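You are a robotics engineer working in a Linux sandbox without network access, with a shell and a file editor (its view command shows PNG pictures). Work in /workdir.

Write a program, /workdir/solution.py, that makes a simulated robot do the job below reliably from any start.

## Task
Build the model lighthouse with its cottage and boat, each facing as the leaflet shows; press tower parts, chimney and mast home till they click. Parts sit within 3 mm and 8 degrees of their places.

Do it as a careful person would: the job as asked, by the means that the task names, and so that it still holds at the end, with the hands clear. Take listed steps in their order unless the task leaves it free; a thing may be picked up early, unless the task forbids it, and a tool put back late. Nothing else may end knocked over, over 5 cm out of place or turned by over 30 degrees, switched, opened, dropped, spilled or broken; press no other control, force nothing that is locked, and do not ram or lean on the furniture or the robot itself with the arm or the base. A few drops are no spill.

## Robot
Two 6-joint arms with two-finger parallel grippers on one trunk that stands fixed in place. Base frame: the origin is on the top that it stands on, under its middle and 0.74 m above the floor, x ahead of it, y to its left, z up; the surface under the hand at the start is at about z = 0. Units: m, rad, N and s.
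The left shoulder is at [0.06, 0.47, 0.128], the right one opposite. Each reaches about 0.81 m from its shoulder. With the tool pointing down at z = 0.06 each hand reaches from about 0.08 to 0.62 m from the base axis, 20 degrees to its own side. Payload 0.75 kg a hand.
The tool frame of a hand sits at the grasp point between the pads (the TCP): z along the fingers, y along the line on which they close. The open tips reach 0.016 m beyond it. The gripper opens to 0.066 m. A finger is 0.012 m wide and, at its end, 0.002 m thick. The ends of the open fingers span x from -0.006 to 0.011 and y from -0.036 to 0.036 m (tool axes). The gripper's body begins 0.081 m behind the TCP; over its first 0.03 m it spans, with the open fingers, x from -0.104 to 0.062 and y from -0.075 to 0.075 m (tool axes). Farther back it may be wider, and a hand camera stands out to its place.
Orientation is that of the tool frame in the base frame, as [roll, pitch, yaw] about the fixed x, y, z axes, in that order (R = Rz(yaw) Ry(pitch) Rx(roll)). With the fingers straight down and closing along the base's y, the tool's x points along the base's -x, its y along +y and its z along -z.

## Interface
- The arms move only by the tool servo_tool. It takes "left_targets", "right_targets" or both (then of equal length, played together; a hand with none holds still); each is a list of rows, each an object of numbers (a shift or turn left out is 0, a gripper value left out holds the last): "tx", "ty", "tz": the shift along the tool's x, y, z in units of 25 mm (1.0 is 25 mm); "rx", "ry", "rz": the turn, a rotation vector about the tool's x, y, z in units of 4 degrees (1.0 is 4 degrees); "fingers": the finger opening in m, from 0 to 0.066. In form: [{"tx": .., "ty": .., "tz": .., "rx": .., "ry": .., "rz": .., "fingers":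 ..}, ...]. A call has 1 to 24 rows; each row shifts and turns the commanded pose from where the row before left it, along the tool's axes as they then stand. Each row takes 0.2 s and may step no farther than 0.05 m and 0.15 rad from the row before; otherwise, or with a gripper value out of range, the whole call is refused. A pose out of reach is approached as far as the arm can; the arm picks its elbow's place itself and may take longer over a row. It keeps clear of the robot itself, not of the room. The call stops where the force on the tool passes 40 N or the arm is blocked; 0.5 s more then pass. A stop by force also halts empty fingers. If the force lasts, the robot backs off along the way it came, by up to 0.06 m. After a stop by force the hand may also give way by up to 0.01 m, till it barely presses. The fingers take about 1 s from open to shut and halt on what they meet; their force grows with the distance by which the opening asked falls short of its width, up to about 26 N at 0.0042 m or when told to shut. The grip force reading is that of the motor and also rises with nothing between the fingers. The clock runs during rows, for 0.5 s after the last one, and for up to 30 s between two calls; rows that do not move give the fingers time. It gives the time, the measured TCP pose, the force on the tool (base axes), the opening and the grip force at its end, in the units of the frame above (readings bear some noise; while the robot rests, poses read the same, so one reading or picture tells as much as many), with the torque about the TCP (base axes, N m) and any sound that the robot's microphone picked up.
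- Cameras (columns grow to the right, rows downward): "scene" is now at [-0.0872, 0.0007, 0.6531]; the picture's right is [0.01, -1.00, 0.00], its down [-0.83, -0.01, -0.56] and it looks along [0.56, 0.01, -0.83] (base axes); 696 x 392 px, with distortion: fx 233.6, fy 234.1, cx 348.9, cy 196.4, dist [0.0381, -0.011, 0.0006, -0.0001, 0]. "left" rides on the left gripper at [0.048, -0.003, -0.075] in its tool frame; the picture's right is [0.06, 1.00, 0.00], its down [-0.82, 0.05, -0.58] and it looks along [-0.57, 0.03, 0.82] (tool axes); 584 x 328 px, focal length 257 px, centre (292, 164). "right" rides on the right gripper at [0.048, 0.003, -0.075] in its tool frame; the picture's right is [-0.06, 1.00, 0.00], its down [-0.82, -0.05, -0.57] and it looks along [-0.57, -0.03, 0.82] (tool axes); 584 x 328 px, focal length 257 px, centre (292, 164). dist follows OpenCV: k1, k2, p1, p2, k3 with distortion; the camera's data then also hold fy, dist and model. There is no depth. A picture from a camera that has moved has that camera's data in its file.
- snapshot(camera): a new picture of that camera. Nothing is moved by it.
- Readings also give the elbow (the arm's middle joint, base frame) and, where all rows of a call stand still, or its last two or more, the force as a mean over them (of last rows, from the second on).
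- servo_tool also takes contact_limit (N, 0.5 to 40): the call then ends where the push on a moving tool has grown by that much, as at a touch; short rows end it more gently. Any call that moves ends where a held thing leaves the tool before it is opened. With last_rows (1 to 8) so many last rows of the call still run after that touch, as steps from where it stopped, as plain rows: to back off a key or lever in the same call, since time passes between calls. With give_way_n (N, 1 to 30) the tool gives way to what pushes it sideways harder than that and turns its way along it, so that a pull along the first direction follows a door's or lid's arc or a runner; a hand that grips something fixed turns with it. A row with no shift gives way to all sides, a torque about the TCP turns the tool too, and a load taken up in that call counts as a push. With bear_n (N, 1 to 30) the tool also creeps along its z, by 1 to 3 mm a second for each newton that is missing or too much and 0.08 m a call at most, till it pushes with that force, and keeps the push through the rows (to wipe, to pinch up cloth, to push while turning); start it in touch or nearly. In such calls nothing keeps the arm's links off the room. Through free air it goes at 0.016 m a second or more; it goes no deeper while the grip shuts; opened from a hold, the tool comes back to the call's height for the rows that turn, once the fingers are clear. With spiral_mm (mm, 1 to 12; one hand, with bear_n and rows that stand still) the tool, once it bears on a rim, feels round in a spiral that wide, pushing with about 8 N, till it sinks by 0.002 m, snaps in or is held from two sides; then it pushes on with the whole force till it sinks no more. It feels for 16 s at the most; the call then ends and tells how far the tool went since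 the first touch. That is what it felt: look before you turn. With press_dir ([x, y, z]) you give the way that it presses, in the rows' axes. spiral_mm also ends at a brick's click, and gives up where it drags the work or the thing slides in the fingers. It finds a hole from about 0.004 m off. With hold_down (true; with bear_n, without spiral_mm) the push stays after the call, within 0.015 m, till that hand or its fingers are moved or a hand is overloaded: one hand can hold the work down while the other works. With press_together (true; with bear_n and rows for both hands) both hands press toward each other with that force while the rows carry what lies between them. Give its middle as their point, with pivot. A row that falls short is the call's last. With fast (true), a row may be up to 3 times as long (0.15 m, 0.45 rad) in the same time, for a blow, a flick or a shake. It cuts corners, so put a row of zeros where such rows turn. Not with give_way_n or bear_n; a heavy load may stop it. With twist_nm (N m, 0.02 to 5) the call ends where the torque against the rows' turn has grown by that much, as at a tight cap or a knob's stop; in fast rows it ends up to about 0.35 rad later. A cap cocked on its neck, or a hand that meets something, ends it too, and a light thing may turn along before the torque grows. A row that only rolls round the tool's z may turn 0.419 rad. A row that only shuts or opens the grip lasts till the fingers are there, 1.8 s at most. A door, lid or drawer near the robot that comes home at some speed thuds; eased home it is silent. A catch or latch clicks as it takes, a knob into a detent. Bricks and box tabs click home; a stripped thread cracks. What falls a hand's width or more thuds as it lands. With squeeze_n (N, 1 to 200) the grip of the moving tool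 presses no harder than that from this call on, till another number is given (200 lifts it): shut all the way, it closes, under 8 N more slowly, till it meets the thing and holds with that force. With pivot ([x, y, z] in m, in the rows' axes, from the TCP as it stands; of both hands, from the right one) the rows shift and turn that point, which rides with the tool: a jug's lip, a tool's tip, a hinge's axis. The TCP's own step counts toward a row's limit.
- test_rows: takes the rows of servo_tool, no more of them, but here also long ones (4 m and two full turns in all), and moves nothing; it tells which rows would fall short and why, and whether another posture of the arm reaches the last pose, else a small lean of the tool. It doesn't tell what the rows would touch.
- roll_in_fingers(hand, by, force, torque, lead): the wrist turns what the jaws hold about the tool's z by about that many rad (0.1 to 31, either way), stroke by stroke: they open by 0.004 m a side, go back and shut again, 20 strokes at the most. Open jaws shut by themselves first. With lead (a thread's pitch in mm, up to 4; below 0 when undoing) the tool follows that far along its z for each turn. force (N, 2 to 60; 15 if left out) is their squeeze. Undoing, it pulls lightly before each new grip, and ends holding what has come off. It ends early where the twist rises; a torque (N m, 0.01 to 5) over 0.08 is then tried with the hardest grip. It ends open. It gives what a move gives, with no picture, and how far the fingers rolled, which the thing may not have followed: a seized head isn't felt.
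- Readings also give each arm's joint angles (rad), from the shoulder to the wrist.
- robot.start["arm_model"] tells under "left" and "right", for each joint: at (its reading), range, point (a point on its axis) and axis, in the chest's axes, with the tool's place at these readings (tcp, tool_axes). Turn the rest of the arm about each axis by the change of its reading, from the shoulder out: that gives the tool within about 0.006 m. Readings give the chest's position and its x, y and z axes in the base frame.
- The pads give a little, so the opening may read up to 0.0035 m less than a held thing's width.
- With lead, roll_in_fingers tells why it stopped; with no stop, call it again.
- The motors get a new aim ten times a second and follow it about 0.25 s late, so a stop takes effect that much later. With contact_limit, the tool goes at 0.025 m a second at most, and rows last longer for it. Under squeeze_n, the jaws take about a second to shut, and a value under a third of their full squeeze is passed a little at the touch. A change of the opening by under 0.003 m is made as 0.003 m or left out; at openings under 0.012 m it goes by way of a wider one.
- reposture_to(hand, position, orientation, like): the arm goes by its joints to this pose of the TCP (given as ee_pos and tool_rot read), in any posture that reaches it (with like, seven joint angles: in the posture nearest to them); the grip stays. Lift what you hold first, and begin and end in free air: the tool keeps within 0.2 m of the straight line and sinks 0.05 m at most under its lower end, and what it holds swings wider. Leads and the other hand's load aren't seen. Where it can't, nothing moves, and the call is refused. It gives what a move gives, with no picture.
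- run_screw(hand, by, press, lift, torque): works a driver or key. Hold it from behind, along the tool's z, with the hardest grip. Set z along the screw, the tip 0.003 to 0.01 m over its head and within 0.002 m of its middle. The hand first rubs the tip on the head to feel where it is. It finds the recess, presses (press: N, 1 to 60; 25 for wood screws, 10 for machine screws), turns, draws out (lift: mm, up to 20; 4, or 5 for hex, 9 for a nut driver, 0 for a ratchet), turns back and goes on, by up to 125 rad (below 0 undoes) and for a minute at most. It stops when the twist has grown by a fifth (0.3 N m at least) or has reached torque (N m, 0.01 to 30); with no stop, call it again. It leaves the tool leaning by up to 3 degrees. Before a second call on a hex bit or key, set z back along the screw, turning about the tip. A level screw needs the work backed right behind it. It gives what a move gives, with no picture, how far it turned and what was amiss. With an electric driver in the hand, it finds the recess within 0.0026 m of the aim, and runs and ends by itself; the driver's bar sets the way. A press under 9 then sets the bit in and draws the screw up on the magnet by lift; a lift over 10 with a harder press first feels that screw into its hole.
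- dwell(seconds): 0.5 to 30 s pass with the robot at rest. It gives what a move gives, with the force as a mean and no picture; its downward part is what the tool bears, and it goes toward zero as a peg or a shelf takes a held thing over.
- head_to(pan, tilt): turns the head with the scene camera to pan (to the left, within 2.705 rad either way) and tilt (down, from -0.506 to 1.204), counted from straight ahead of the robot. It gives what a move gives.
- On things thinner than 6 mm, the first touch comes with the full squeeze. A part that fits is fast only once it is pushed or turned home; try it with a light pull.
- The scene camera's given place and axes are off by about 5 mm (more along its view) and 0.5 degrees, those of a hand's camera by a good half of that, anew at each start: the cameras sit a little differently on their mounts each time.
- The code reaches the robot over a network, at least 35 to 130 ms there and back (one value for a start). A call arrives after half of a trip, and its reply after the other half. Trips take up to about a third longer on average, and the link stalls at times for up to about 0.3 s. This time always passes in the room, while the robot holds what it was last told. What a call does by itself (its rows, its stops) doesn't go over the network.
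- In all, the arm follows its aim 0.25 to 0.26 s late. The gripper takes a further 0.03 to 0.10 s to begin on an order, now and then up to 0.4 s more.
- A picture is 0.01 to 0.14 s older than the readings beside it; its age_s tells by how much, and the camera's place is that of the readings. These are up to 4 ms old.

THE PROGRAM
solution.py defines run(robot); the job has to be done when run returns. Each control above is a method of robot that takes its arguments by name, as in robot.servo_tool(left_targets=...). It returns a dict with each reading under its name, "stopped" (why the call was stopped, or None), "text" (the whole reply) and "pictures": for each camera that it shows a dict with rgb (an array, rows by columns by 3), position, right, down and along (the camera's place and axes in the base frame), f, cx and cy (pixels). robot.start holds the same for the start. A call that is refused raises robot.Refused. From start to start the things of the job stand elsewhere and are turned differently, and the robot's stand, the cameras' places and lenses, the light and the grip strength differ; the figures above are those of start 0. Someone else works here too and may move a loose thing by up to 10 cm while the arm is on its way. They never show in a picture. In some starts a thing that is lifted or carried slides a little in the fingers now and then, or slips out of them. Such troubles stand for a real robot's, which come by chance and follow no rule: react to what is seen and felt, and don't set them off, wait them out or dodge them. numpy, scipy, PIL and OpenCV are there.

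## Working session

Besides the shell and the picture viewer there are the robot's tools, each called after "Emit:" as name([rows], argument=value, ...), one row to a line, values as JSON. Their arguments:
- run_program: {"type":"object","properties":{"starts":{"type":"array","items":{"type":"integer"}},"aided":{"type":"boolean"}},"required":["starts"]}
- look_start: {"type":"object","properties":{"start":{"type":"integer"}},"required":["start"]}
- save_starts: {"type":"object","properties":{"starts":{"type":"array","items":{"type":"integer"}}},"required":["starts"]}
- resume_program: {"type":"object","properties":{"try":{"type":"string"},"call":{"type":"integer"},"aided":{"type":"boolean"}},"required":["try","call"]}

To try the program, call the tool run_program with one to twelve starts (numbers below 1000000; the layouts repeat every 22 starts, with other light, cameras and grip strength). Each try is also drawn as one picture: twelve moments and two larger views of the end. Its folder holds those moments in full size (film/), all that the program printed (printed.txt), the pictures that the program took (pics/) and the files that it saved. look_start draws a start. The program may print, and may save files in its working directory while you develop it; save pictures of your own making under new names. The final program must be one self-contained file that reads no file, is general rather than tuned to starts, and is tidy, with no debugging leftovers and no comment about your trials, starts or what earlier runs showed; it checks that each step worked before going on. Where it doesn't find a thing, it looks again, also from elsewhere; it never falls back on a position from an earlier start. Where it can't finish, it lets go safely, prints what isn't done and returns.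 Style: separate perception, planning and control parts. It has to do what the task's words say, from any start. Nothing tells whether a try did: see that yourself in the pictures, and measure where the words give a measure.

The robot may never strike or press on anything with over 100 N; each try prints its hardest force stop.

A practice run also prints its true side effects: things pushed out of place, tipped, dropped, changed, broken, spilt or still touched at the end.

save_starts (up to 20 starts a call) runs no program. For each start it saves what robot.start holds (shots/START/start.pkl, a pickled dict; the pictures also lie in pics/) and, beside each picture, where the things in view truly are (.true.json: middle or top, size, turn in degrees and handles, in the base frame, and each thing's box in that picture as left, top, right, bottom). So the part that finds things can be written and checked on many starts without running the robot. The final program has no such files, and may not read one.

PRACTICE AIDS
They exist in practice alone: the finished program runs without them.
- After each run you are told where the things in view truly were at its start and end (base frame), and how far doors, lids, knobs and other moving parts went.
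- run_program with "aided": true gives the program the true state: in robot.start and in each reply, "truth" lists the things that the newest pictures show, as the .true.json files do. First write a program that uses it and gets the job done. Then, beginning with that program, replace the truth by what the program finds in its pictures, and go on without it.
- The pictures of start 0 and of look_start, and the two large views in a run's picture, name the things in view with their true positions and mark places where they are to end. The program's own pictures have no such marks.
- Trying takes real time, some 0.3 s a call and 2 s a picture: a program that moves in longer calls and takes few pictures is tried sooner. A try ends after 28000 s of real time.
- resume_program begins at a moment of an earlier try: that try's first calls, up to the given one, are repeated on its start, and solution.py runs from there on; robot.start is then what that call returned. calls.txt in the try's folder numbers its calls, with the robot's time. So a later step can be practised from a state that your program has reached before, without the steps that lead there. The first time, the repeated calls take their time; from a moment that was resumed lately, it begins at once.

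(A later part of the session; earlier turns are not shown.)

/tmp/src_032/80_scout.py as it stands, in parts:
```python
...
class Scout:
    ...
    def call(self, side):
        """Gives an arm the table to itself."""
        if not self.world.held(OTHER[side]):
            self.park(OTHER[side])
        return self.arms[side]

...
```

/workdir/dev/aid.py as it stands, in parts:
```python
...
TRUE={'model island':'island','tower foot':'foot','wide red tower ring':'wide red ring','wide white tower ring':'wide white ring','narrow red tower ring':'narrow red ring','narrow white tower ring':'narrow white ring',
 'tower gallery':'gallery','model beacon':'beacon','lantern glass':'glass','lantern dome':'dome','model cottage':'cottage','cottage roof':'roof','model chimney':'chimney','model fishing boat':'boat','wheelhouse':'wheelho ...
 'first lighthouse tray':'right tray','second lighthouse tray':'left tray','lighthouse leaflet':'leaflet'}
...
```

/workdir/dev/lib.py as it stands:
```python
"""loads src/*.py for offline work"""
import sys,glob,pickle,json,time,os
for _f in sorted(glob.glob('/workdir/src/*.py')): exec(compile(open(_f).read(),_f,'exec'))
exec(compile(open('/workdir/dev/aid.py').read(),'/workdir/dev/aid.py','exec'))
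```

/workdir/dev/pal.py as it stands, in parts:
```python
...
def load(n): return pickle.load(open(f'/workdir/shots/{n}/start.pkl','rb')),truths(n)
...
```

View /workdir/pics/a.png

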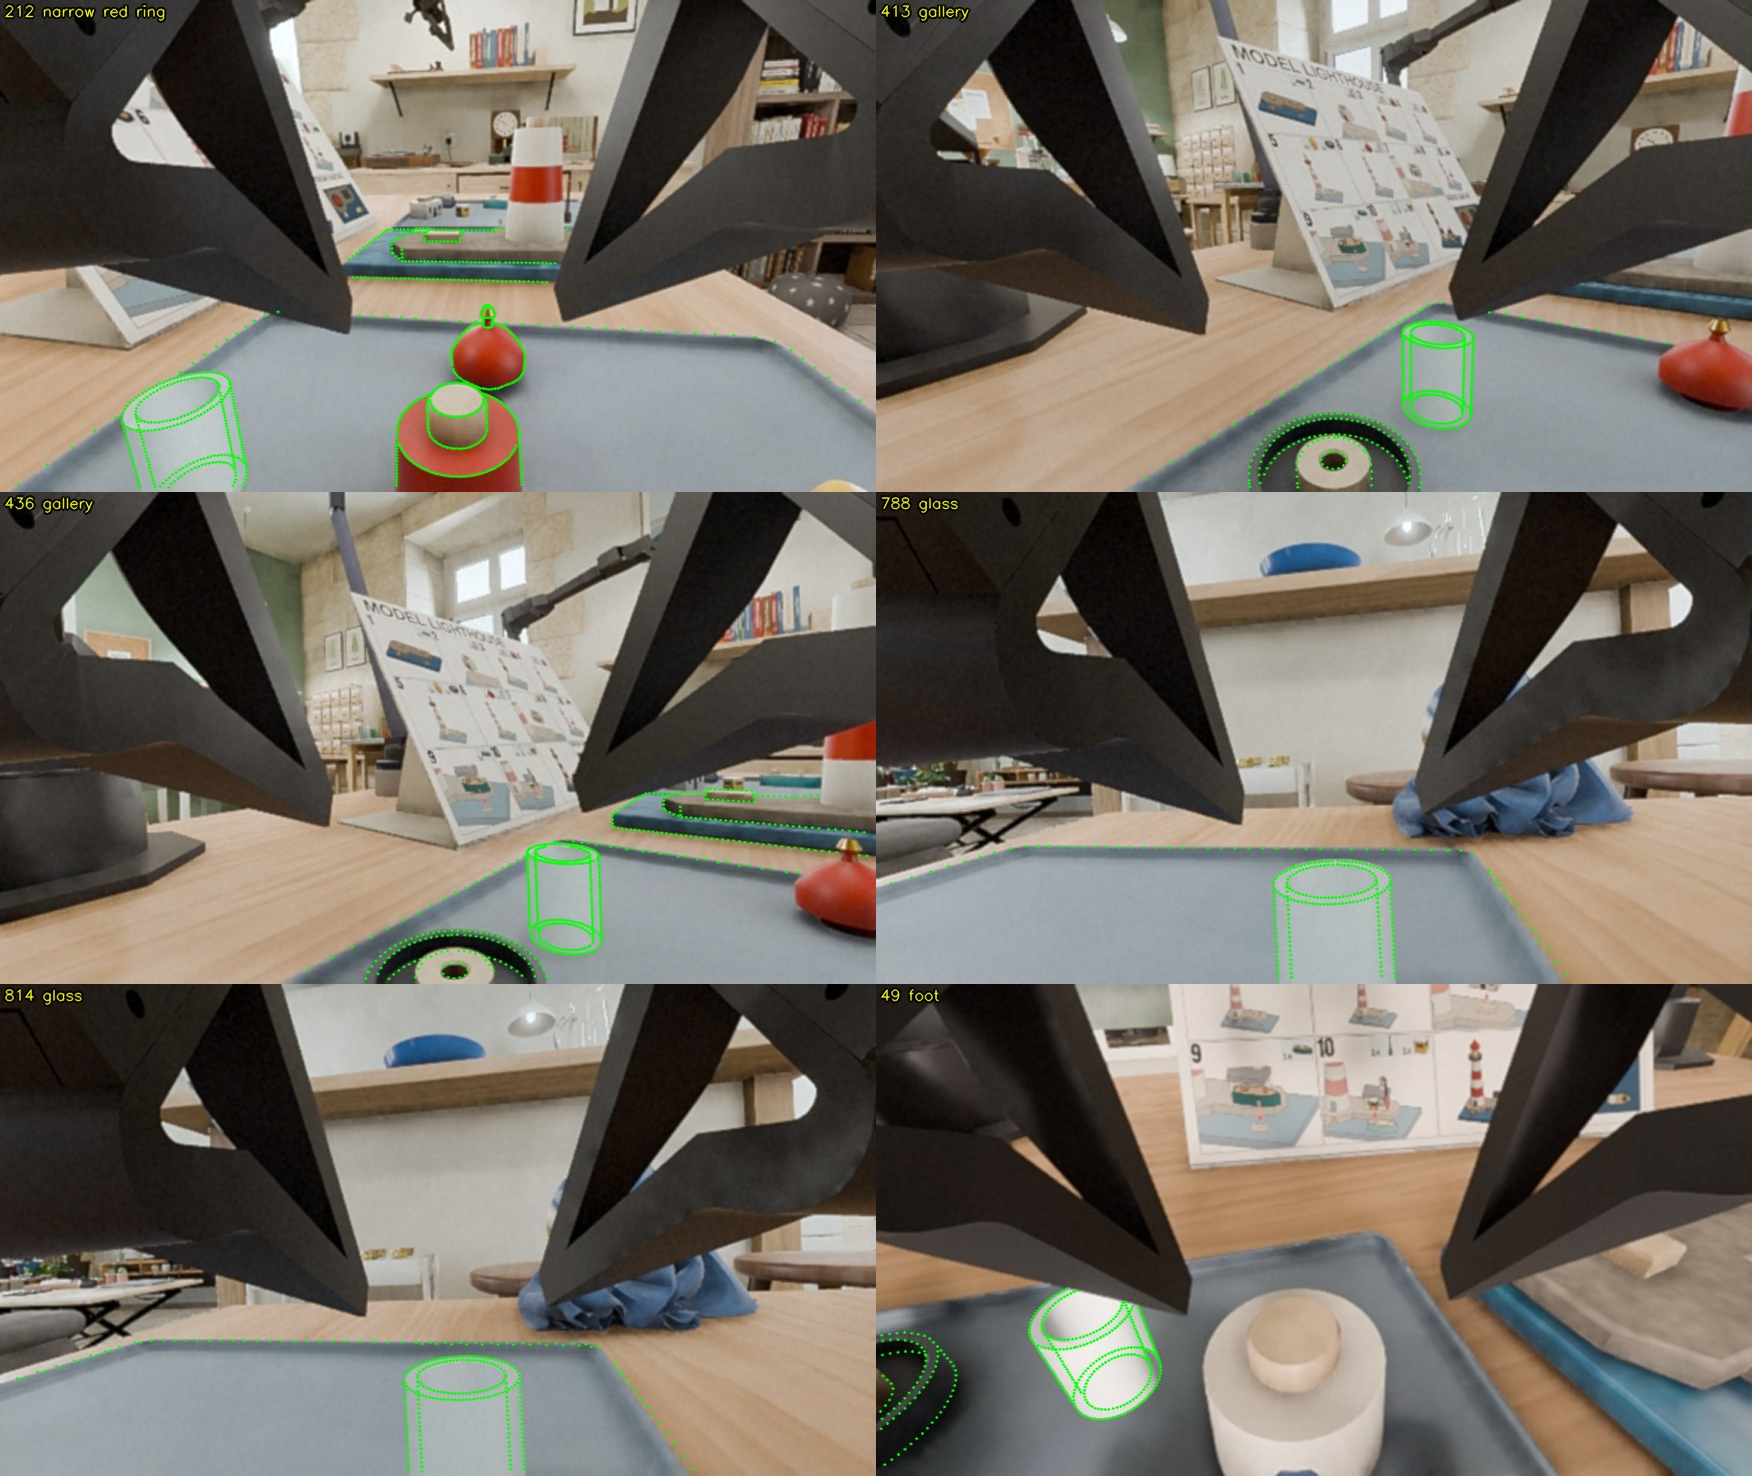

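```bash
cd /workdir && cat > dev/pl.sh <<'E'
#!/bin/bash
# pl.sh run from to : compact log lines
awk -v a=$2 -v b=$3 '{n=($1=="look"||$1=="=="||$1=="!!"||$1=="TROUBLE")?$2:$1; if(n+0>0) cur=n+0; if(cur>=a&&cur<=b) print}' /workdir/runs/$1/log.txt | sed -e 's/^ *//' -e 's/e\[[^]]*\] //' | cut -c1-${4:-110}
E
chmod +x dev/pl.sh; dev/pl.sh 032_start11 995 1015;  dev/pl.sh 032_start11 1042 1056; echo; dev/pl.sh 032_start8 1373 1396; dev/pl.sh 032_start8 1424 1442
```

```text
995 creep lag 0 -34 1 -2 -12 4 F 6 -6 -1 op 16.2  rel[-1.0 -0.5 11.5]
look 996 l islan 0.87 roof 0.75 wrr 0.86 foot 0.94 chimn 0.81  err[0.3 0.4 -0.2] tilt 0/1
997 grip lag 0 -34 -4 0 -1 -3 F 4 -3 -2 op 0.0  rel[-0.1 -1.2 10.5]
998 lower0 lag 0 -9 -8 4 0 -3 F -7 8 -2 op 0.0  rel[-0.0 0.1 4.7]
999 lower0 lag 0 -6 -8 3 0 -3 F -2 2 4 op 0.0  rel[-0.2 0.2 1.8]
1000 lower0 lag 0 -4 -8 3 2 -2 F 2 -1 5 op 0.0  rel[0.4 0.1 0.4]
1001 lower0 lag 0 -2 -10 1 7 -2 F -5 5 2 op 0.0  rel[0.5 -0.4 -0.1]
1002 lower3 lag 0 0 -6 0 4 -4 F -11 10 3 op 0.0  rel[0.2 -0.8 -0.5]
1003 press3 lag 1 1 0 0 4 1 F 1 -2 9 op 0.0  rel[1.2 -0.8 -0.7]
1004 press6 lag 1 7 4 -1 6 1 F -4 5 7 op 0.0  rel[0.9 -0.7 -1.1]
1005 press9 lag 1 11 9 -1 6 0 F -1 1 14 op 0.0  rel[0.9 -0.6 -1.5]
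1006 press12 lag 2 19 10 -1 11 0 F 7 -7 19 op 0.0  rel[0.9 -0.5 -1.6]
1007 press15 lag 2 23 13 -1 13 0 F -4 3 16 op 0.0  rel[0.9 -0.5 -1.6]
1008 press18 lag 3 28 15 -2 15 0 F -6 6 16 op 0.0  rel[0.7 -0.3 -1.8]
1009 press21 lag 3 31 22 0 12 0 F -10 10 18 op 0.0  rel[0.5 -0.1 -1.9]
1010 press24 lag 3 38 25 0 14 5 F 10 -9 30 op 0.0  rel[0.6 -0.0 -2.0]
1011 press27 lag 3 43 26 1 19 4 F 11 -10 31 op 0.0  rel[0.7 -0.3 -2.2]
1012 press30 lag 2 49 26 4 24 2 F 6 -5 31 op 0.0  rel[0.7 -0.3 -2.3]
!! 1013 stopped in row 1 (left hand): the force on the tool passed its limit at 40 N (the readings are from af
TROUBLE 1013 stopped in row 1 (left hand): the force on the tool passed its limit at 40 N (the readings are fr
pressed [ 1.229 -0.737 -0.489]
1014 lift lag 3 -29 0 0 -4 4 F 4 -3 -4 op 0.0  rel[-0.1 -1.5 9.2]
1015 grip lag 3 -29 0 -2 -4 3 F 3 -2 -6 op 9.9  rel[-1.1 -1.9 9.2]
1042 creep lag -1 -6 -6 3 -1 0 F 3 -3 4 op 29.0 
look 1043 l islan 0.84 roof 0.81 cotta 0.94 foot 0.93 chimn 0.86  err[-0.0 1.0 -0.6] tilt 0/0
1044 creep lag -1 -5 -14 0 7 3 F 3 -3 5 op 29.0 
1045 creep lag 0 -6 -17 0 11 5 F -1 1 -0 op 29.0 
1046 creep lag 0 -7 -18 0 4 6 F -12 11 -4 op 29.0 
1047 creep lag 0 -8 -17 0 0 6 F -12 12 -3 op 29.0 
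1048 creep lag 0 -9 -17 -1 -5 2 F -9 9 -1 op 29.0 
1049 grip lag 0 -9 -14 -2 2 2 F -9 8 -0 op 11.0 
1050 press3 lag 0 0 2 0 -1 0 F -8 7 6 op 11.0  rel[0.2 -0.2 0.7] tilt 0.1
1051 press6 lag 0 5 8 -1 0 0 F 5 -4 15 op 11.0  rel[0.5 -0.5 0.3] tilt 0.1
1052 press9 lag 0 13 11 -1 5 0 F 4 -5 18 op 11.0  rel[0.8 -0.7 0.3] tilt 0.0
1053 press12 lag 0 19 11 -1 13 0 F 6 -5 19 op 11.0  rel[0.8 -0.7 0.2] tilt 0.1
1054 press15 lag 0 22 16 -2 15 0 F 2 -3 19 op 11.0  rel[0.7 -0.6 0.1] tilt 0.0
!! 1055  snap
1055 press18 lag -1 27 19 4 17 -4 F 2 -2 19 op 11.0  rel[0.6 -0.2 -0.7] tilt 0.3
pressed [ 0.577 -0.19  -0.662]
1056 cmd lag 0 -18 -2 -1 -12 0 F -10 11 -3 op 11.0  rel[-0.7 0.9 0.2] tilt 0.7

1373 creep lag -1 -30 -1 -5 -7 2 F 12 13 1 op 16.4  rel[-1.0 -0.3 10.6]
look 1374 r islan 0.82 roof 0.68 foot 0.82 chimn 0.76  err[-0.7 -0.1 -0.3] tilt 180/1
1375 grip lag -1 -30 -6 0 1 0 F 13 13 2 op 0.0  rel[0.2 -0.5 9.6]
1376 lower0 lag -1 -7 -6 0 -1 2 F -7 -8 -1 op 0.0  rel[-0.3 -1.0 6.2]
1377 lower0 lag -1 -6 -9 0 0 1 F -4 -4 1 op 0.0  rel[-0.2 -1.0 3.0]
1378 lower0 lag 0 -8 -5 0 -1 2 F -9 -8 -0 op 0.0  rel[0.1 -0.7 0.7]
1379 lower0 lag -1 -3 -3 2 0 -1 F -10 -9 1 op 0.0  rel[0.5 -0.3 0.4]
1380 lower3 lag -1 0 2 1 -5 1 F -11 -10 5 op 0.0  rel[0.8 0.0 0.5]
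1381 press3 lag 0 1 0 0 1 0 F 3 3 11 op 0.0  rel[1.0 0.2 0.5]
1382 press6 lag 0 8 1 0 3 -2 F -4 -4 9 op 0.0  rel[1.0 -0.1 0.4]
1383 press9 lag 0 12 4 3 5 -2 F -8 -8 9 op 0.0  rel[1.0 -0.1 0.4]
1384 press12 lag 0 14 11 3 3 -3 F 2 3 18 op 0.0  rel[1.1 -0.2 0.3]
1385 press15 lag 0 21 15 -1 3 -1 F 2 2 20 op 0.0  rel[1.0 -0.1 0.3]
1386 press18 lag 0 26 17 -1 5 0 F -2 -3 18 op 0.0  rel[1.0 -0.2 0.2]
1387 press21 lag 0 31 19 3 8 -4 F 4 3 23 op 0.0  rel[1.0 -0.4 0.2]
1388 press24 lag 0 36 20 3 12 -4 F 7 7 29 op 0.0  rel[1.1 -0.2 0.1]
1389 press27 lag 0 38 26 3 10 -4 F -2 -2 26 op 0.0  rel[1.0 -0.3 0.1]
1390 press30 lag 0 45 29 3 12 -4 F -0 -1 27 op 0.0  rel[0.9 -0.4 -0.0]
1391 press33 lag 0 50 30 3 11 -4 F -6 -4 26 op 0.0  rel[0.3 -1.1 -0.6]
1392 press33 lag 0 49 30 3 7 -4 F -1 -1 31 op 0.0  rel[0.3 -1.0 -0.6]
1393 press36 lag 0 54 32 3 9 -3 F -7 -7 33 op 0.0  rel[0.4 -0.8 -0.8]
1394 press39 lag 0 58 36 2 8 -1 F 4 3 40 op 0.0  rel[0.5 -0.7 -0.8]
pressed [ 0.53  -0.699 -0.82 ]
1395 lift lag 0 -37 -7 0 -7 -2 F 8 7 -2 op 0.0  rel[0.2 0.7 2.5]
1396 grip lag 0 -36 -8 0 -7 -2 F -5 -4 -1 op 9.8  rel[0.5 0.5 2.9]
look 1424 r islan 0.78 roof 0.78 cotta 0.95 chimn 0.88  err[-0.6 -0.1 -0.6] tilt 180/0
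1425 creep lag 0 -3 -6 2 1 0 F 1 2 5 op 28.6 
1426 creep lag -1 -5 -9 -2 0 0 F -7 -7 -1 op 28.6 
1427 creep lag -2 -7 -13 0 0 3 F -10 -10 -2 op 28.6 
1428 creep lag -3 -8 -12 0 0 0 F -10 -11 -2 op 28.6 
1429 creep lag -3 -10 -11 0 -6 0 F -10 -8 -2 op 28.6 
1430 grip lag -3 -11 -5 0 -9 1 F -8 -8 0 op 11.8 
1431 press3 lag 0 2 -3 0 5 0 F 2 3 8 op 11.8  rel[0.5 0.3 0.8] tilt 0.1
1432 press6 lag 0 6 1 0 2 0 F 0 -1 9 op 11.8  rel[0.3 -0.0 0.6] tilt 0.0
1433 press9 lag 0 10 8 0 0 0 F -7 -7 8 op 11.8  rel[0.1 -0.2 0.5] tilt 0.2
1434 press12 lag 0 18 6 0 7 0 F 5 5 18 op 11.8  rel[0.1 0.1 0.0] tilt 0.0
1435 press15 lag 0 20 10 0 8 0 F 2 2 18 op 11.8  rel[0.2 0.2 0.0] tilt 0.0
1436 press18 lag 0 26 13 -1 9 0 F -2 -3 17 op 11.8  rel[0.2 0.1 -0.1] tilt 0.0
1437 press21 lag 0 27 18 2 8 -1 F 3 3 21 op 11.8  rel[0.2 -0.1 -1.3] tilt 0.3
1438 press24 lag 0 36 19 0 11 1 F -2 -2 23 op 11.2  rel[0.2 -0.3 -1.5] tilt 0.2
1439 press27 lag 0 39 22 -2 12 2 F 1 1 25 op 11.2  rel[0.2 -0.3 -1.5] tilt 0.2
1440 press30 lag 1 44 25 -2 13 3 F -4 -4 26 op 11.2  rel[0.2 -0.4 -1.6] tilt 0.2
pressed [ 0.17  -0.381 -1.573]
1441 cmd lag 0 -20 -3 0 -3 -1 F 1 2 -1 op 11.2  rel[-0.3 -0.2 -1.3] tilt 0.3
1442 grip lag 0 -20 -2 0 -6 -1 F 1 -0 -1 op 21.2 
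```

```bash
cd /workdir && for s in 0 4 7 8 9 10 11; do echo -n "$s: "; awk '/^== .* pick /{top=($0~/ top /); nm=$4" "$5; lean=$0; sub(/.*lean /,"",lean); sub(/ .*/,"",lean)} /^  pressed/{if(top){x=$0; sub(/.*\[/,"",x); gsub(/\]/,"",x); split(x,a," "); printf "%s L%s [%.1f %.1f %.1f] %s| ",substr(nm,1,8),lean,a[1],a[2],a[3],last}} /press[0-9]/{last=$2}' runs/032_start$s/log.txt; echo; done; dev/pl.sh 032_start0 1046 1062; dev/pl.sh 032_start0 1003 1016
```

```text
0: narrow r L35 [0.2 1.1 1.1] press6| narrow w L35 [1.6 0.3 1.1] press3| gallery  L40 [-0.6 -1.3 0.8] press18| chimney  L30 [2.0 -0.9 -0.8] press18| 
4: narrow r L35 [1.2 0.6 -0.5] press12| narrow w L40 [-0.2 -1.6 0.1] press6| gallery  L40 [1.5 -1.1 0.2] press12| 
7: narrow r L31 [-0.6 0.3 -0.3] press21| narrow w L35 [-0.0 -0.3 -0.1] press12| gallery  L35 [-0.5 1.1 -0.1] press12| 
8: narrow r L51 [0.2 0.3 1.3] press6| narrow w L50 [-0.6 1.2 1.2] press12| gallery  L-55 [1.7 0.1 0.2] press18| chimney  L21 [0.5 -0.7 -0.8] press39| chimney  L20 [-1.0 0.2 -0.1] press36| 
9: narrow r L31 [0.7 1.2 1.2] press9| narrow w L35 [1.2 0.4 0.5] press12| gallery  L40 [1.6 0.6 0.6] press9| 
10: narrow r L30 [-0.4 0.6 0.4] press9| narrow w L35 [0.6 1.4 0.6] press6| gallery  L41 [-0.2 0.5 1.2] press21| 
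11: wide whi L25 [0.5 -0.1 -0.8] press21| narrow r L30 [0.2 -0.4 -0.4] press15| narrow w L35 [-0.1 1.4 -0.7] press18| gallery  L35 [3.1 1.6 -0.1] press15| chimney  L26 [1.2 -0.7 -0.5] press30| mast lef L30 [1.9 -1.0 0.1] press33| 
1046 grip lag 0 -1 -12 1 5 -2 F 0 0 4 op 0.0  rel[0.0 0.2 10.2]
1047 lower0 lag 0 -2 -11 1 5 -2 F -1 1 2 op 0.0  rel[0.1 0.2 10.2]
1048 lower3 lag 0 -6 -8 0 -7 0 F -10 10 -3 op 0.0  rel[-0.9 1.9 4.2]
1049 lower0 lag 0 -10 -4 0 -15 -2 F -10 10 -1 op 0.0  rel[-0.7 1.5 0.7]
1050 lower0 lag 0 -3 -6 0 -1 -1 F 0 -1 4 op 0.0  rel[0.7 -0.3 0.7]
1051 lower3 lag 0 -1 0 0 -7 -1 F -9 10 2 op 0.0  rel[0.7 -0.2 -0.5]
1052 lower0 lag 0 -4 2 0 -9 -1 F -10 11 3 op 0.0  rel[1.0 -0.6 -0.5]
1053 lower3 lag 0 1 2 2 -3 -1 F -0 0 9 op 0.0  rel[2.0 -1.2 -0.5]
1054 press3 lag 0 2 0 0 2 0 F -6 6 7 op 0.0  rel[2.1 -1.2 -0.5]
1055 press6 lag -1 7 2 4 3 -2 F -2 2 10 op 0.0  rel[1.7 -1.2 -0.7]
1056 press9 lag 0 12 6 1 5 2 F -7 7 12 op 0.0  rel[1.9 -1.3 -0.7]
1057 press12 lag 0 16 13 2 3 3 F -3 2 16 op 0.0  rel[1.9 -1.2 -0.8]
1058 press15 lag 0 24 14 4 8 2 F 2 -1 20 op 0.0  rel[2.1 -1.0 -0.7]
!! 1059  snap
1059 press18 lag 0 28 16 5 11 2 F -6 6 19 op 0.0  rel[2.0 -0.9 -0.8]
pressed [ 1.984 -0.948 -0.841]
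1060 lift lag 0 -43 -3 -2 -7 3 F 9 -10 -1 op 0.0  rel[1.4 -0.8 -0.5]
1061 grip lag 0 -37 -2 -2 -7 3 F 4 -3 -5 op 10.0  rel[0.6 -0.7 3.0]
1062 creep lag 0 -36 -13 -2 0 1 F 2 -1 -6 op 10.0  rel[0.2 -0.0 3.5]
1003 lower0 lag 1 -2 -7 -2 -6 -1 F -6 6 2 op 11.2  rel[-0.0 -0.2 11.1] tilt 0.2
1004 lower3 lag 0 -1 1 0 -16 -2 F -10 11 3 op 11.2  rel[0.7 -0.9 11.2] tilt 0.1
1005 lower6 lag 1 -1 0 3 -2 -2 F -2 2 6 op 11.2  rel[1.7 -1.4 4.7] tilt 0.1
1006 press3 lag 0 1 1 1 0 1 F -8 9 5 op 11.2  rel[1.8 -1.3 4.7] tilt 0.1
1007 press6 lag 0 7 4 2 1 4 F -3 3 10 op 11.2  rel[1.9 -1.3 4.7] tilt 0.1
1008 press9 lag 0 8 16 3 -5 3 F -6 7 11 op 11.2  rel[2.1 -1.3 4.6] tilt 0.3
1009 press12 lag 1 17 20 6 -2 2 F 2 -2 17 op 11.2  rel[2.5 -1.5 4.9] tilt 0.2
1010 press15 lag 2 22 24 7 1 4 F -2 1 18 op 11.2  rel[2.7 -1.5 4.8] tilt 0.2
1011 press18 lag 3 27 26 8 6 3 F 0 0 20 op 11.2  rel[2.7 -1.4 4.7] tilt 0.2
1012 press21 lag 3 31 31 11 7 0 F -6 6 20 op 11.2  rel[2.6 -1.2 4.5] tilt 0.3
1013 press24 lag 4 39 29 11 12 0 F -6 9 22 op 11.2  rel[2.0 -0.7 4.2] tilt 0.4
1014 press27 lag 4 34 26 10 14 -5 F 6 -4 29 op 11.4  rel[0.1 -0.1 -2.9] tilt 1.1
pressed [ 0.131 -0.087 -2.888]
1015 cmd lag 0 -19 0 -3 -13 0 F -7 8 -3 op 11.2  rel[-0.9 0.6 -2.1] tilt 1.6
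1016 grip lag 0 -18 -3 -1 -4 -2 F -2 3 -1 op 21.2 
```

```bash
cd /workdir && cat > dev/t47.py <<'E'
"""truth of some things per call. usage: t47.py run a b name..."""
exec(open('/workdir/dev/lib.py').read())
run,a,b=sys.argv[1],int(sys.argv[2]),int(sys.argv[3]); base=int(os.environ.get('BASE',0))
start,L=pickle.load(open(f'/workdir/runs/{run}/log.pkl','rb')); L=[l for l in L if l[2] is not None]; last=None
for i in range(a,b+1):
    r=L[i-1-base][2]; T={TRUE.get(t['name']):t for t in r.get('truth') or []}
    s=' | '.join('%s %d %d z%d-%d /%d @%d'%(n[:5],*(np.array(T[n]['centre'][:2])*1e3).round(),*(np.array(T[n]['foot_top_z'])*1e3).round(),T[n]['tilt'],T[n]['yaw']) for n in sys.argv[4:] if n in T)
    if s!=last: print(i,s,r.get('heard') or '')
    last=s
E
python3 dev/t47.py 032_start11 996 1016 chimney roof;python3 dev/t47.py 032_start11 1048 1057 chimney roof; python3 dev/t47.py 032_start8 1374 1396 chimney roof;  python3 dev/t47.py 032_start8 1430 1442 chimney roof; python3 dev/t47.py 032_start0 1003 1062 chimney roof; python3 dev/sm.py 032_start11 | tail -9 | cut -c1-150
```

```text
996 chimn 487 28 z88-104 /0 @164 | roof 486 11 z58-96 /0 @87 
1000 chimn 487 28 z88-105 /2 @162 | roof 486 11 z58-96 /0 @87 
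1001 chimn 487 27 z88-105 /5 @159 | roof 486 11 z58-96 /0 @87 
1002 chimn 488 27 z87-105 /7 @157 | roof 486 10 z58-96 /0 @87 
1003 chimn 488 26 z87-105 /7 @157 | roof 487 10 z58-96 /1 @87 
1004 chimn 488 26 z87-105 /6 @158 | roof 487 10 z58-96 /0 @87 
1005 chimn 488 26 z87-104 /6 @159 | roof 487 10 z58-96 /0 @87 
1007 chimn 488 26 z87-104 /5 @159 | roof 487 10 z58-96 /0 @87 
1008 chimn 488 27 z87-104 /5 @159 | roof 487 10 z57-96 /0 @87 
1009 chimn 488 27 z86-104 /5 @159 | roof 487 10 z57-96 /0 @87 
1010 chimn 488 27 z86-104 /6 @159 | roof 487 10 z57-96 /0 @87 
1011 chimn 488 27 z86-104 /5 @159 | roof 487 10 z57-96 /0 @87 
1013 chimn 488 26 z87-105 /6 @160 | roof 487 10 z58-96 /0 @87 
1014 chimn 488 27 z88-104 /0 @160 | roof 487 10 z58-96 /0 @87 
1048 chimn 488 27 z88-104 /0 @160 | roof 487 10 z58-96 /0 @87 
1051 chimn 488 26 z88-104 /0 @160 | roof 487 10 z58-96 /0 @87 
1053 chimn 488 26 z88-104 /0 @160 | roof 487 9 z58-96 /0 @87 
1054 chimn 488 26 z88-104 /0 @160 | roof 487 10 z58-96 /0 @87 
1055 chimn 488 27 z87-103 /0 @160 | roof 487 10 z58-96 /0 @87 snap
1056 chimn 487 28 z88-104 /0 @160 | roof 486 11 z59-97 /0 @87 
1057 chimn 488 27 z87-103 /0 @160 | roof 487 10 z58-96 /0 @87 
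1374 chimn 461 -60 z88-104 /180 @78 | roof 477 -60 z58-96 /0 @179 
1378 chimn 461 -59 z87-105 /173 @78 | roof 477 -60 z58-96 /0 @179 
1379 chimn 461 -59 z87-106 /172 @78 | roof 477 -60 z58-96 /0 @179 
1380 chimn 461 -59 z87-106 /172 @78 | roof 478 -60 z58-96 /0 @179 
1383 chimn 461 -59 z87-105 /172 @78 | roof 478 -60 z58-96 /0 @179 
1384 chimn 461 -59 z87-106 /172 @78 | roof 478 -60 z58-96 /0 @179 
1385 chimn 461 -59 z87-105 /172 @78 | roof 478 -60 z58-96 /0 @179 
1388 chimn 461 -59 z87-105 /172 @78 | roof 478 -60 z57-96 /0 @179 
1391 chimn 461 -59 z86-104 /174 @77 | roof 478 -60 z57-96 /0 @179 
1392 chimn 461 -59 z86-104 /173 @77 | roof 478 -60 z57-96 /0 @179 
1394 chimn 461 -59 z86-104 /173 @77 | roof 478 -60 z57-96 /1 @178 
1395 chimn 461 -60 z88-104 /180 @78 | roof 478 -60 z58-96 /0 @179 
1396 chimn 461 -60 z88-104 /180 @87 | roof 478 -60 z58-96 /0 @179 
1430 chimn 461 -60 z88-104 /180 @87 | roof 478 -60 z58-96 /0 @179 
1431 chimn 462 -59 z88-104 /180 @87 | roof 478 -60 z58-96 /0 @179 
1432 chimn 461 -60 z88-104 /180 @87 | roof 478 -60 z58-96 /0 @179 
1434 chimn 461 -59 z88-104 /180 @87 | roof 478 -60 z58-96 /0 @179 
1436 chimn 461 -59 z88-104 /180 @86 | roof 478 -60 z58-96 /0 @179 
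1437 chimn 461 -60 z88-104 /180 @75 | roof 478 -60 z58-96 /0 @179 
1438 chimn 461 -60 z88-104 /179 @74 | roof 478 -60 z58-96 /0 @179 
1441 chimn 461 -60 z88-104 /180 @74 | roof 478 -60 z58-96 /0 @179 
1003 chimn 484 33 z95-114 /12 @130 | roof 486 15 z58-96 /0 @90 
1004 chimn 485 33 z95-114 /12 @130 | roof 486 15 z58-96 /0 @90 
1005 chimn 486 32 z89-108 /12 @130 | roof 486 16 z58-96 /0 @91 
1007 chimn 487 32 z89-108 /12 @130 | roof 486 16 z58-96 /0 @91 
1008 chimn 487 32 z89-108 /12 @130 | roof 486 16 z57-96 /0 @91 
1009 chimn 487 32 z89-108 /11 @130 | roof 486 15 z57-96 /0 @91 
1012 chimn 487 32 z89-107 /11 @129 | roof 486 15 z57-96 /1 @91 
1013 chimn 487 32 z89-107 /10 @129 | roof 486 15 z57-96 /1 @91 
1014 chimn 485 33 z87-103 /1 @130 | roof 486 16 z58-96 /0 @92 
1015 chimn 484 34 z87-104 /1 @130 | roof 485 16 z58-97 /1 @92 
1016 chimn 485 33 z87-103 /0 @128 | roof 486 16 z58-96 /0 @92 
1052 chimn 486 33 z87-103 /1 @128 | roof 486 16 z58-96 /0 @92 
1053 chimn 487 32 z87-104 /3 @128 | roof 487 15 z58-96 /1 @92 
1055 chimn 486 32 z87-103 /2 @128 | roof 486 15 z58-96 /0 @92 
1057 chimn 486 32 z86-103 /2 @128 | roof 486 15 z57-96 /0 @91 
1058 chimn 487 32 z86-103 /2 @127 | roof 487 15 z57-96 /1 @91 
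1059 chimn 487 32 z86-103 /1 @127 | roof 487 15 z57-96 /1 @91 snap
1060 chimn 486 32 z87-103 /0 @128 | roof 486 15 z58-96 /0 @91 
1061 chimn 487 32 z87-103 /0 @126 | roof 486 15 z58-96 /0 @89 
  1129 inspect boat   True [0.7 1.3 -0.1 | -0.3 -0.5 -0.1] [0.7 1.3 -0.1 | -0.3 -0.5 -0.1]
  1136 wheelhouse L50 > 50 x1 p9  boat@1170:.32 boat@1173:.30
  1185 inspect wheelhouse   True [-0.5 1.1 0.5 | -0.6 0.2 -0.8] [-0.5 1.1 0.5 | -0.6 0.2 -0.8]
  1195 mast L30 > 30 x1 p30  snap pop
  1255 inspect mast   True [-0.2 0.5 1.8 | 0.3 0.0 -0.0]
  1262 press again mast  
  1262 mast L30 top x1 p33  snap
  1305 inspect mast   True [0.0 0.0 0.0 | -0.0 -0.0 0.0] [0.0 0.0 0.0 | -0.0 -0.0 0.0]
  1305 review  
```

```bash
cd /workdir && dev/pl.sh 032_start8 1329 1343 | cut -c1-7,24-; python3 dev/t47.py 032_start8 1326 1345 chimney roof; dev/pl.sh 032_start11 953 967 | cut -c1-7,24-;  python3 dev/t47.py 032_start11 950 968 chimney roof; dev/pl.sh 032_start11 1238 1250;  python3 dev/t47.py 032_start11 1236 1250 mast boat; python3 dev/t47.py 032_start11 1280 1300 mast boat
```

```text
1329 lo8 -6 7 8 F -2 -0 3 op 11.6  rel[0.3 -0.2 10.2] tilt 0.4
1330 lo8 7 5 -6 F -5 4 2 op 11.6  rel[-0.5 0.8 6.3] tilt 1.1
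1331 lo7 4 3 0 F 0 0 3 op 11.6  rel[-0.6 0.6 5.1] tilt 1.0
1332 pr-10 0 3 F 2 0 4 op 11.6  rel[-1.3 1.2 1.3] tilt 1.3
1333 pr-9 -2 2 F -2 3 6 op 11.6  rel[-1.2 1.1 1.3] tilt 1.3
1334 pr-20 2 6 F -3 3 9 op 11.6  rel[-0.8 0.4 0.9] tilt 1.2
1335 pr-23 0 8 F -4 3 11 op 11.6  rel[-0.9 0.4 0.8] tilt 1.2
1336 pr -30 0 10 F 0 -2 14 op 11.6  rel[-0.9 0.4 0.8] tilt 1.1
1337 pr12 -33 1 13 F 6 -6 17 op 11.6  rel[-0.8 0.4 0.8] tilt 1.2
1338 pr16 -34 2 12 F 5 -4 19 op 11.5  rel[-0.8 0.6 0.3] tilt 1.4
1339 pr20 -37 2 5 F -1 0 20 op 11.2  rel[-0.8 0.8 -0.3] tilt 1.5
1340 pr24 -40 4 6 F 3 -5 24 op 11.2  rel[-0.9 0.9 -0.4] tilt 1.7
1341 pr28 -48 5 11 F 6 -5 24 op 11.2  rel[-0.8 0.8 -0.5] tilt 1.7
1342 pr30 -57 7 17 F 9 -8 30 op 11.2  rel[-0.9 0.8 -0.6] tilt 1.8
pressed-0.568]
1343 cm 0 -4 F 1 0 0 op 11.2  rel[-0.7 1.0 0.4] tilt 2.0
1326 chimn 461 -61 z104-120 /180 @90 | roof 477 -60 z58-96 /0 @179 
1327 chimn 461 -61 z102-118 /180 @90 | roof 477 -60 z58-96 /0 @179 
1328 chimn 460 -61 z99-115 /180 @90 | roof 477 -60 z58-96 /0 @179 
1329 chimn 461 -60 z97-113 /180 @90 | roof 477 -60 z58-96 /0 @179 
1330 chimn 460 -59 z93-109 /179 @90 | roof 477 -60 z58-96 /1 @178 
1331 chimn 460 -59 z92-108 /179 @89 | roof 477 -60 z58-96 /0 @178 
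1332 chimn 459 -59 z88-104 /179 @89 | roof 477 -59 z58-97 /1 @179 
1334 chimn 460 -59 z88-104 /179 @90 | roof 477 -60 z58-96 /0 @179 
1335 chimn 460 -59 z88-104 /179 @89 | roof 477 -60 z58-96 /0 @179 
1338 chimn 460 -59 z88-104 /179 @87 | roof 477 -60 z58-96 /0 @179 
1339 chimn 460 -59 z88-104 /180 @82 | roof 477 -60 z58-96 /0 @179 
1340 chimn 460 -59 z88-104 /180 @81 | roof 477 -60 z58-96 /0 @179 
1341 chimn 460 -59 z88-104 /179 @81 | roof 477 -60 z58-96 /0 @179 
1343 chimn 459 -59 z88-104 /179 @81 | roof 477 -60 z58-96 /0 @179 
1344 chimn 461 -60 z88-104 /180 @78 | roof 477 -60 z58-96 /0 @179 
953 low-5 3 -2 F -2 5 3 op 11.8  rel[-0.5 0.7 6.8] tilt 0.6
954 low-4 0 -3 F -2 2 3 op 11.8  rel[-0.5 0.4 5.8] tilt 0.6
955 pre6 1 1 F -0 -0 4 op 11.8  rel[-0.8 1.0 1.9] tilt 1.1
956 pre0 -2 -5 F -1 3 6 op 11.8  rel[-0.4 1.0 1.7] tilt 0.9
957 pre 3 0 F 2 -2 9 op 11.8  rel[-0.3 0.8 1.4] tilt 1.1
958 pre3 0 -5 F -0 -0 11 op 11.8  rel[-0.3 0.9 1.3] tilt 1.0
959 pre 22 -1 1 F -2 4 13 op 11.8  rel[-0.3 1.0 1.2] tilt 1.3
960 pre 18 0 8 F -3 7 14 op 11.8  rel[-1.2 1.0 -0.8] tilt 1.7
961 pre 17 -2 7 F -2 4 15 op 11.8  rel[-1.2 1.0 -1.1] tilt 1.7
962 pre 28 -8 -2 F -3 4 18 op 11.8  rel[-0.9 0.9 -1.2] tilt 1.7
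963 pre 32 -6 -3 F 2 -2 21 op 11.8  rel[-0.7 0.6 -1.3] tilt 1.9
964 pre 40 -3 -3 F 1 -5 24 op 11.8  rel[-0.3 0.1 -1.4] tilt 1.9
965 pre 44 -2 -5 F 2 -1 26 op 11.8  rel[-0.4 0.2 -1.5] tilt 2.1
966 pre 47 -2 4 F 0 1 27 op 11.8  rel[-0.5 0.3 -1.8] tilt 2.1
pressed-1.775]
967 cmd -1 8 F 4 -6 -1 op 11.7  rel[-0.7 -0.1 -0.9] tilt 2.2
950 chimn 489 29 z101-117 /0 @167 | roof 486 11 z58-96 /0 @86 
951 chimn 488 27 z99-115 /1 @167 | roof 486 11 z58-96 /0 @86 
952 chimn 488 28 z97-113 /1 @167 | roof 486 11 z58-96 /0 @86 
953 chimn 487 28 z93-110 /1 @167 | roof 486 11 z58-96 /0 @87 
954 chimn 487 28 z92-108 /1 @167 | roof 486 11 z58-96 /0 @87 
955 chimn 486 29 z88-104 /2 @167 | roof 486 11 z58-97 /1 @87 
956 chimn 486 28 z88-104 /2 @167 | roof 486 11 z58-96 /1 @88 
957 chimn 487 28 z88-104 /2 @167 | roof 486 11 z58-96 /0 @88 
959 chimn 487 28 z87-104 /2 @167 | roof 486 11 z58-96 /0 @88 
960 chimn 486 28 z88-104 /0 @167 | roof 486 11 z58-96 /0 @88 
962 chimn 486 28 z88-104 /0 @168 | roof 486 11 z58-96 /0 @88 
963 chimn 487 28 z88-104 /1 @168 | roof 486 11 z58-96 /0 @88 
964 chimn 487 28 z88-104 /0 @168 | roof 486 11 z58-96 /0 @87 
965 chimn 487 28 z88-104 /1 @168 | roof 486 11 z58-96 /0 @87 
966 chimn 487 28 z88-104 /0 @168 | roof 486 11 z58-96 /0 @87 
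968 chimn 487 28 z88-104 /0 @164 | roof 486 11 z58-96 /0 @87 
1238 lower3 lag 2 -4 -14 0 2 3 F -11 9 1 op 11.0  rel[-1.7 1.6 2.9] tilt 1.3
1239 press3 lag 0 1 -4 -2 12 -2 F 12 -9 10 op 11.0  rel[-0.8 1.2 1.7] tilt 1.0
1240 press6 lag 0 8 0 -3 12 5 F -5 3 7 op 11.0  rel[-1.1 1.5 1.8] tilt 1.2
1241 press9 lag 0 13 5 -4 14 4 F 7 -6 11 op 11.0  rel[-1.2 1.4 1.8] tilt 1.2
1242 press12 lag 0 18 9 -2 16 0 F 10 -7 14 op 11.0  rel[-1.1 1.6 1.6] tilt 1.3
1243 press15 lag 0 26 7 -5 25 3 F 9 -7 17 op 11.0  rel[-1.2 1.6 1.5] tilt 1.1
1244 press18 lag 0 28 14 -2 22 0 F -4 3 15 op 11.0  rel[-1.4 1.8 1.3] tilt 1.4
1245 press21 lag 0 34 14 -3 25 1 F -5 3 16 op 11.0  rel[-1.8 2.4 0.1] tilt 1.5
1246 press24 lag 0 39 19 -1 25 0 F 9 -8 24 op 11.0  rel[-1.5 2.4 0.0] tilt 1.5
1247 press27 lag 1 42 29 -5 18 5 F -8 6 22 op 11.0  rel[-1.7 2.5 -0.1] tilt 1.8
!! 1248  snap
1248 press30 lag 0 50 31 -4 22 1 F 11 -8 32 op 11.0  rel[-1.6 2.0 -0.6] tilt 1.6
pressed [-1.558  2.05  -0.578]
!! 1249  pop
1249 cmd lag 0 -17 -6 -3 2 3 F 12 -9 4 op 11.0  rel[-1.3 1.7 0.7] tilt 1.4
1250 grip lag 4 -18 -5 0 2 1 F -0 0 -0 op 21.0 
1236 mast 566 58 z41-105 /0 @67 | boat 565 44 z16-43 /0 @87 
1238 mast 565 58 z36-100 /1 @67 | boat 565 45 z16-45 /3 @88 
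1239 mast 565 58 z35-99 /0 @67 | boat 565 45 z16-43 /0 @88 
1240 mast 565 58 z35-99 /0 @66 | boat 565 45 z16-43 /1 @88 
1241 mast 565 58 z35-99 /0 @66 | boat 565 45 z16-43 /0 @88 
1243 mast 565 58 z35-99 /1 @66 | boat 565 45 z16-43 /0 @88 
1244 mast 564 59 z35-99 /1 @67 | boat 565 45 z16-43 /1 @88 
1246 mast 564 59 z35-99 /2 @67 | boat 565 45 z16-43 /0 @88 
1248 mast 564 59 z34-99 /2 @67 | boat 565 45 z16-43 /0 @88 snap
1249 mast 565 58 z35-99 /2 @67 | boat 565 45 z16-43 /0 @88 pop
1250 mast 565 58 z35-99 /0 @67 | boat 565 45 z16-43 /0 @88 
1280 mast 565 58 z35-99 /0 @65 | boat 565 45 z16-43 /0 @88 
1281 mast 565 58 z35-99 /0 @64 | boat 565 45 z16-43 /0 @88 
1282 mast 565 58 z35-99 /0 @65 | boat 565 45 z16-43 /0 @88 
1284 mast 565 58 z35-99 /0 @64 | boat 565 45 z16-43 /0 @88 
1285 mast 566 57 z35-99 /1 @64 | boat 565 45 z16-43 /0 @88 
1286 mast 565 58 z35-99 /0 @64 | boat 565 45 z16-43 /0 @88 
1287 mast 567 56 z35-100 /4 @64 | boat 565 44 z16-43 /0 @88 
1288 mast 568 56 z34-99 /5 @64 | boat 565 44 z16-43 /0 @88 
1289 mast 567 56 z34-99 /4 @64 | boat 565 44 z16-43 /0 @88 
1291 mast 566 57 z35-99 /1 @64 | boat 565 45 z16-43 /0 @88 
1292 mast 567 56 z34-99 /4 @64 | boat 565 45 z16-43 /0 @88 
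1293 mast 568 56 z34-99 /6 @64 | boat 565 45 z16-43 /0 @88 
1295 mast 568 56 z34-99 /6 @64 | boat 565 44 z16-43 /0 @88 
1296 mast 568 56 z34-99 /5 @64 | boat 565 44 z16-43 /0 @88 
1298 mast 566 57 z34-98 /1 @64 | boat 565 44 z16-43 /0 @88 snap
1299 mast 565 57 z34-98 /0 @64 | boat 565 44 z16-43 /0 @88 
```

```bash
cd /workdir && python3 dev/sm.py 032_start4 | awk '$1>980' | cut -c1-150 | head -24; python3 dev/sm.py 032_start9 | awk '$1>1225' | cut -c1-150 | head -14; cat dev/t17.py; cat src/30_kin.py
```

```text
  1012 inspect dome   False [-0.0 0.0 0.0 | 0.0 -0.0 0.0] [-0.0 0.0 0.0 | 0.0 -0.0 0.0]
  1012 examine cottage   0.68 m789 True err[1.2 -0.3 0.2] yaw -0 tilt 0/0
  1016 cottage L53 pinch > DOWN 53  
  1064 examine cottage   0.56 0.62 m1392 True err[0.4 -2.5 -0.7] yaw -1 tilt 0/0
  1075 cottage R47 pinch > DOWN 47  
  1129 examine cottage   0.49 0.55 m726 True err[-5.4 -6.5 -0.1] yaw -1 tilt 0/1
  1135 cottage R30 > 30 x1 p9 
  1190 inspect cottage   True [0.5 -0.4 0.3 | 0.4 -0.5 0.1] [0.5 -0.4 0.3 | 0.4 -0.5 0.1]
  1197 examine roof   0.68 m6633 True err[2.7 -0.3 -0.1] yaw 0 tilt 0/0
  1202 roof L42 pinch > DOWN 42  
  1251 examine roof   0.70 m3486 True err[0.7 -1.8 -1.2] yaw 0 tilt 0/0
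  1254 roof L45 > DOWN 45  
  1303 examine roof   wheel@1307:.00 0.66 m7296 True err[-0.0 -0.7 -1.1] yaw -0 tilt 0/0
  1307 roof L35   mast@1311:.16! [T1311 the mast isn't where it was]
  1311 back off  
  1312 search ['mast']  
  1316 examine mast   0.42 0.42 False
  1330 examine mast   peg@1333:.03! 0.77 True err[1.8 -0.3 -1.1] tilt 0/0
  1333 examine roof   0.61 m7160 True err[1.5 -0.3 -0.9] yaw -0 tilt 0/0
  1336 roof L35 > DOWN 35  
  1384 examine roof   0.72 m4722 True err[1.6 -1.6 -1.3] yaw -0 tilt 0/0
  1387 roof R55 > DOWN 55  
  1437 examine roof   0.59 0.57 m10996 True err[-0.9 -3.1 -1.2] yaw -1 tilt 0/0
  1445 roof R25 > 25 x1 p9 
  1231 inspect chimney   False [-0.0 0.0 -0.0 | 0.0 0.0 -0.0] [-0.0 0.0 -0.0 | 0.0 0.0 -0.0]
  1231 examine boat   0.79 m5496 True err[3.2 0.7 -1.1] yaw -1 tilt 0/0
  1235 boat L20 > DOWN 20  
  1283 examine boat   0.74 m4541 True err[0.5 1.3 -0.7] yaw -0 tilt 0/0
  1287 boat R30 > DOWN 30  
  1340 examine boat   0.42 0.42 False
  1351 search ['boat']  
  1357 examine boat   0.42 0.42 False
  1370 examine boat   0.42 0.42 False
  1383 examine boat   0.42 0.42 False
  1395 examine boat   0.42 0.42 False
  1408 examine boat   0.42 0.58 m6507 True err[-0.3 -1.6 -1.2] yaw -1 tilt 0/2
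  1415 boat R36 > 35 x1 p9  boat@1426:.37
  1475 inspect boat   True [2.0 -0.1 -0.3 | 0.4 -0.1 -0.4] [2.0 -0.1 -0.3 | 0.4 -0.1 -0.4]
from pal import *
def seat_of(w,kind): return w.things[kind.on].placed()@frame(np.array(kind.seat)*MM)
def lean_of(T): return np.degrees(np.arctan2(-T[...,2,0],-T[...,2,2]))
def setup(n):
    s,T=load(n); w=seeded(s,T); g=w.ground
    X,Y=np.mgrid[:g.shape[0],:g.shape[1]]*g.CELL+g.low[:,None,None]; g.inland=np.minimum(.73-X,.6-abs(Y)); g.room=np.maximum(np.hypot(X-.33,Y+.62)-.13,0)
    f=f'/workdir/dev/fix{n}.pkl'
    if os.path.exists(f):
        for nm,P in pickle.load(open(f,'rb')).items(): w.put(nm,KINDS['tray' if 'tray' in nm else nm],P,spread(MM,DEG))
    return w,T
if __name__=='__main__':
  for a in sys.argv[1:]:
    n,name=a.split(':'); w,T=setup(int(n))
    for k in PARTS:
        seat=seat_of(w,k)
        if k.name==name: break
        w.put(k.name,k,seat,spread(MM,DEG))
    th=w.things[name]; H=exact_holds(k)+pinches(k,th.placed()); out=a
    for st in (Station(w,th,H,th.placed()),Station(w,th,H,seat,True)):
        out+='\n   '+('seat' if st.fitting else 'from')+str(st.poses[0][:3,3])
        for ph in range(2):
            for side in SIDES:
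                c=st.costs[side]; ok=np.isfinite(c)
                if ok.any(): i=c.argmin(); out+=' %s %s n%d best %.0f lean %d az %d;'%('chk' if ph else 'ik',side[0],ok.sum(),c[i],lean_of(st.tools[i]),np.degrees(heading(st.tools[i]))+180)
            if not ph: st.check()
    print(out)
# ======================================================================================
# Geometry: arms
# ======================================================================================

SIDES = ("left", "right")
OTHER = {"left": "right", "right": "left"}
SHOULDER = {"left": np.array([0.06, 0.47, 0.128]), "right": np.array([0.06, -0.47, 0.128])}
SENSE = {"left": -1, "right": 1}
UPPER_ARM, FOREARM, HAND = np.array([0.05955, 0, 0.3]), 0.3, 0.1997
LOWEST = np.array([-3.0, -1.75, 0.36, -3.0, 0.25, -3.0])
HIGHEST = np.array([3.0, 1.2, 2.55, 3.0, 2.15, 3.0])
WIDE_OPEN = 0.066


def links(side, joints):
    """The frames of the upper arm, the forearm and the tool at these joint angles."""
    q = np.moveaxis(np.asarray(joints, float), -1, 0)
    sense = SENSE[side]
    upper = turn(2, sense * q[0]) @ turn(1, q[1])
    elbow = SHOULDER[side] + upper @ UPPER_ARM
    fore = upper @ turn(1, q[2]) @ turn(2, sense * q[3])
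    hand = fore @ turn(1, q[4]) @ turn(2, sense * q[5])
    tcp = elbow + FOREARM * fore[..., 2] + HAND * hand[..., 2]
    return frame(SHOULDER[side], upper), frame(elbow, fore), frame(tcp, hand)


def forward(side, joints):
    return links(side, joints)[2]


def backward(side, tool):
    """The joint angles that put the tool there; NaN where it is out of reach."""
    wrist = tool[..., :3, 3] - HAND * tool[..., :3, 2] - SHOULDER[side]
    upper, crook = norm(UPPER_ARM), np.arctan2(UPPER_ARM[0], UPPER_ARM[2])
    cosine = (norm(wrist) ** 2 - upper ** 2 - FOREARM ** 2) / (2 * upper * FOREARM)
    bend = np.where(np.abs(cosine) < 1, np.arccos(np.clip(cosine, -1, 1)), np.nan)
    waist = np.arctan2(wrist[..., 1], wrist[..., 0])
    shoulder = (np.arctan2(norm(wrist[..., :2]), wrist[..., 2]) - crook
                - np.arctan2(FOREARM * np.sin(bend), upper + FOREARM * np.cos(bend)))
    rest = turn(1, -shoulder - bend - crook) @ turn(2, -waist) @ tool[..., :3, :3]
    sense = SENSE[side]
    return np.stack([sense * waist, shoulder, bend + crook,
                     sense * np.arctan2(rest[..., 1, 2], rest[..., 0, 2]),
                     np.arccos(np.clip(rest[..., 2, 2], -1, 1)),
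                     sense * np.arctan2(rest[..., 2, 1], -rest[..., 2, 0])], -1)


def within_range(joints):
    return ((joints > LOWEST) & (joints < HIGHEST)).all(-1)


def jacobian(side, joints):
    """How the tool shifts and turns with each joint."""
    upper, fore, tool = links(side, joints)
    sense, wrist = SENSE[side], tool[..., :3, 3] - HAND * tool[..., :3, 2]
    axes = np.stack(np.broadcast_arrays(sense * UP, upper[..., :3, 1], upper[..., :3, 1], sense * fore[..., :3, 2],
                                        fore[..., :3, 1], sense * tool[..., :3, 2]), -2)
    points = np.stack([upper[..., :3, 3]] * 2 + [fore[..., :3, 3]] + [wrist] * 3, -2)
    return np.swapaxes(np.concatenate([np.cross(axes, tool[..., None, :3, 3] - points), axes], -1), -1, -2)


def leaning(azimuth, lean):
    """The tool's rotation with the fingers leaning from straight down toward the azimuth.

    With a positive lean the hand's camera is on the lower side.
    """
    return turn(2, azimuth) @ turn(1, np.pi - np.asarray(lean))
```

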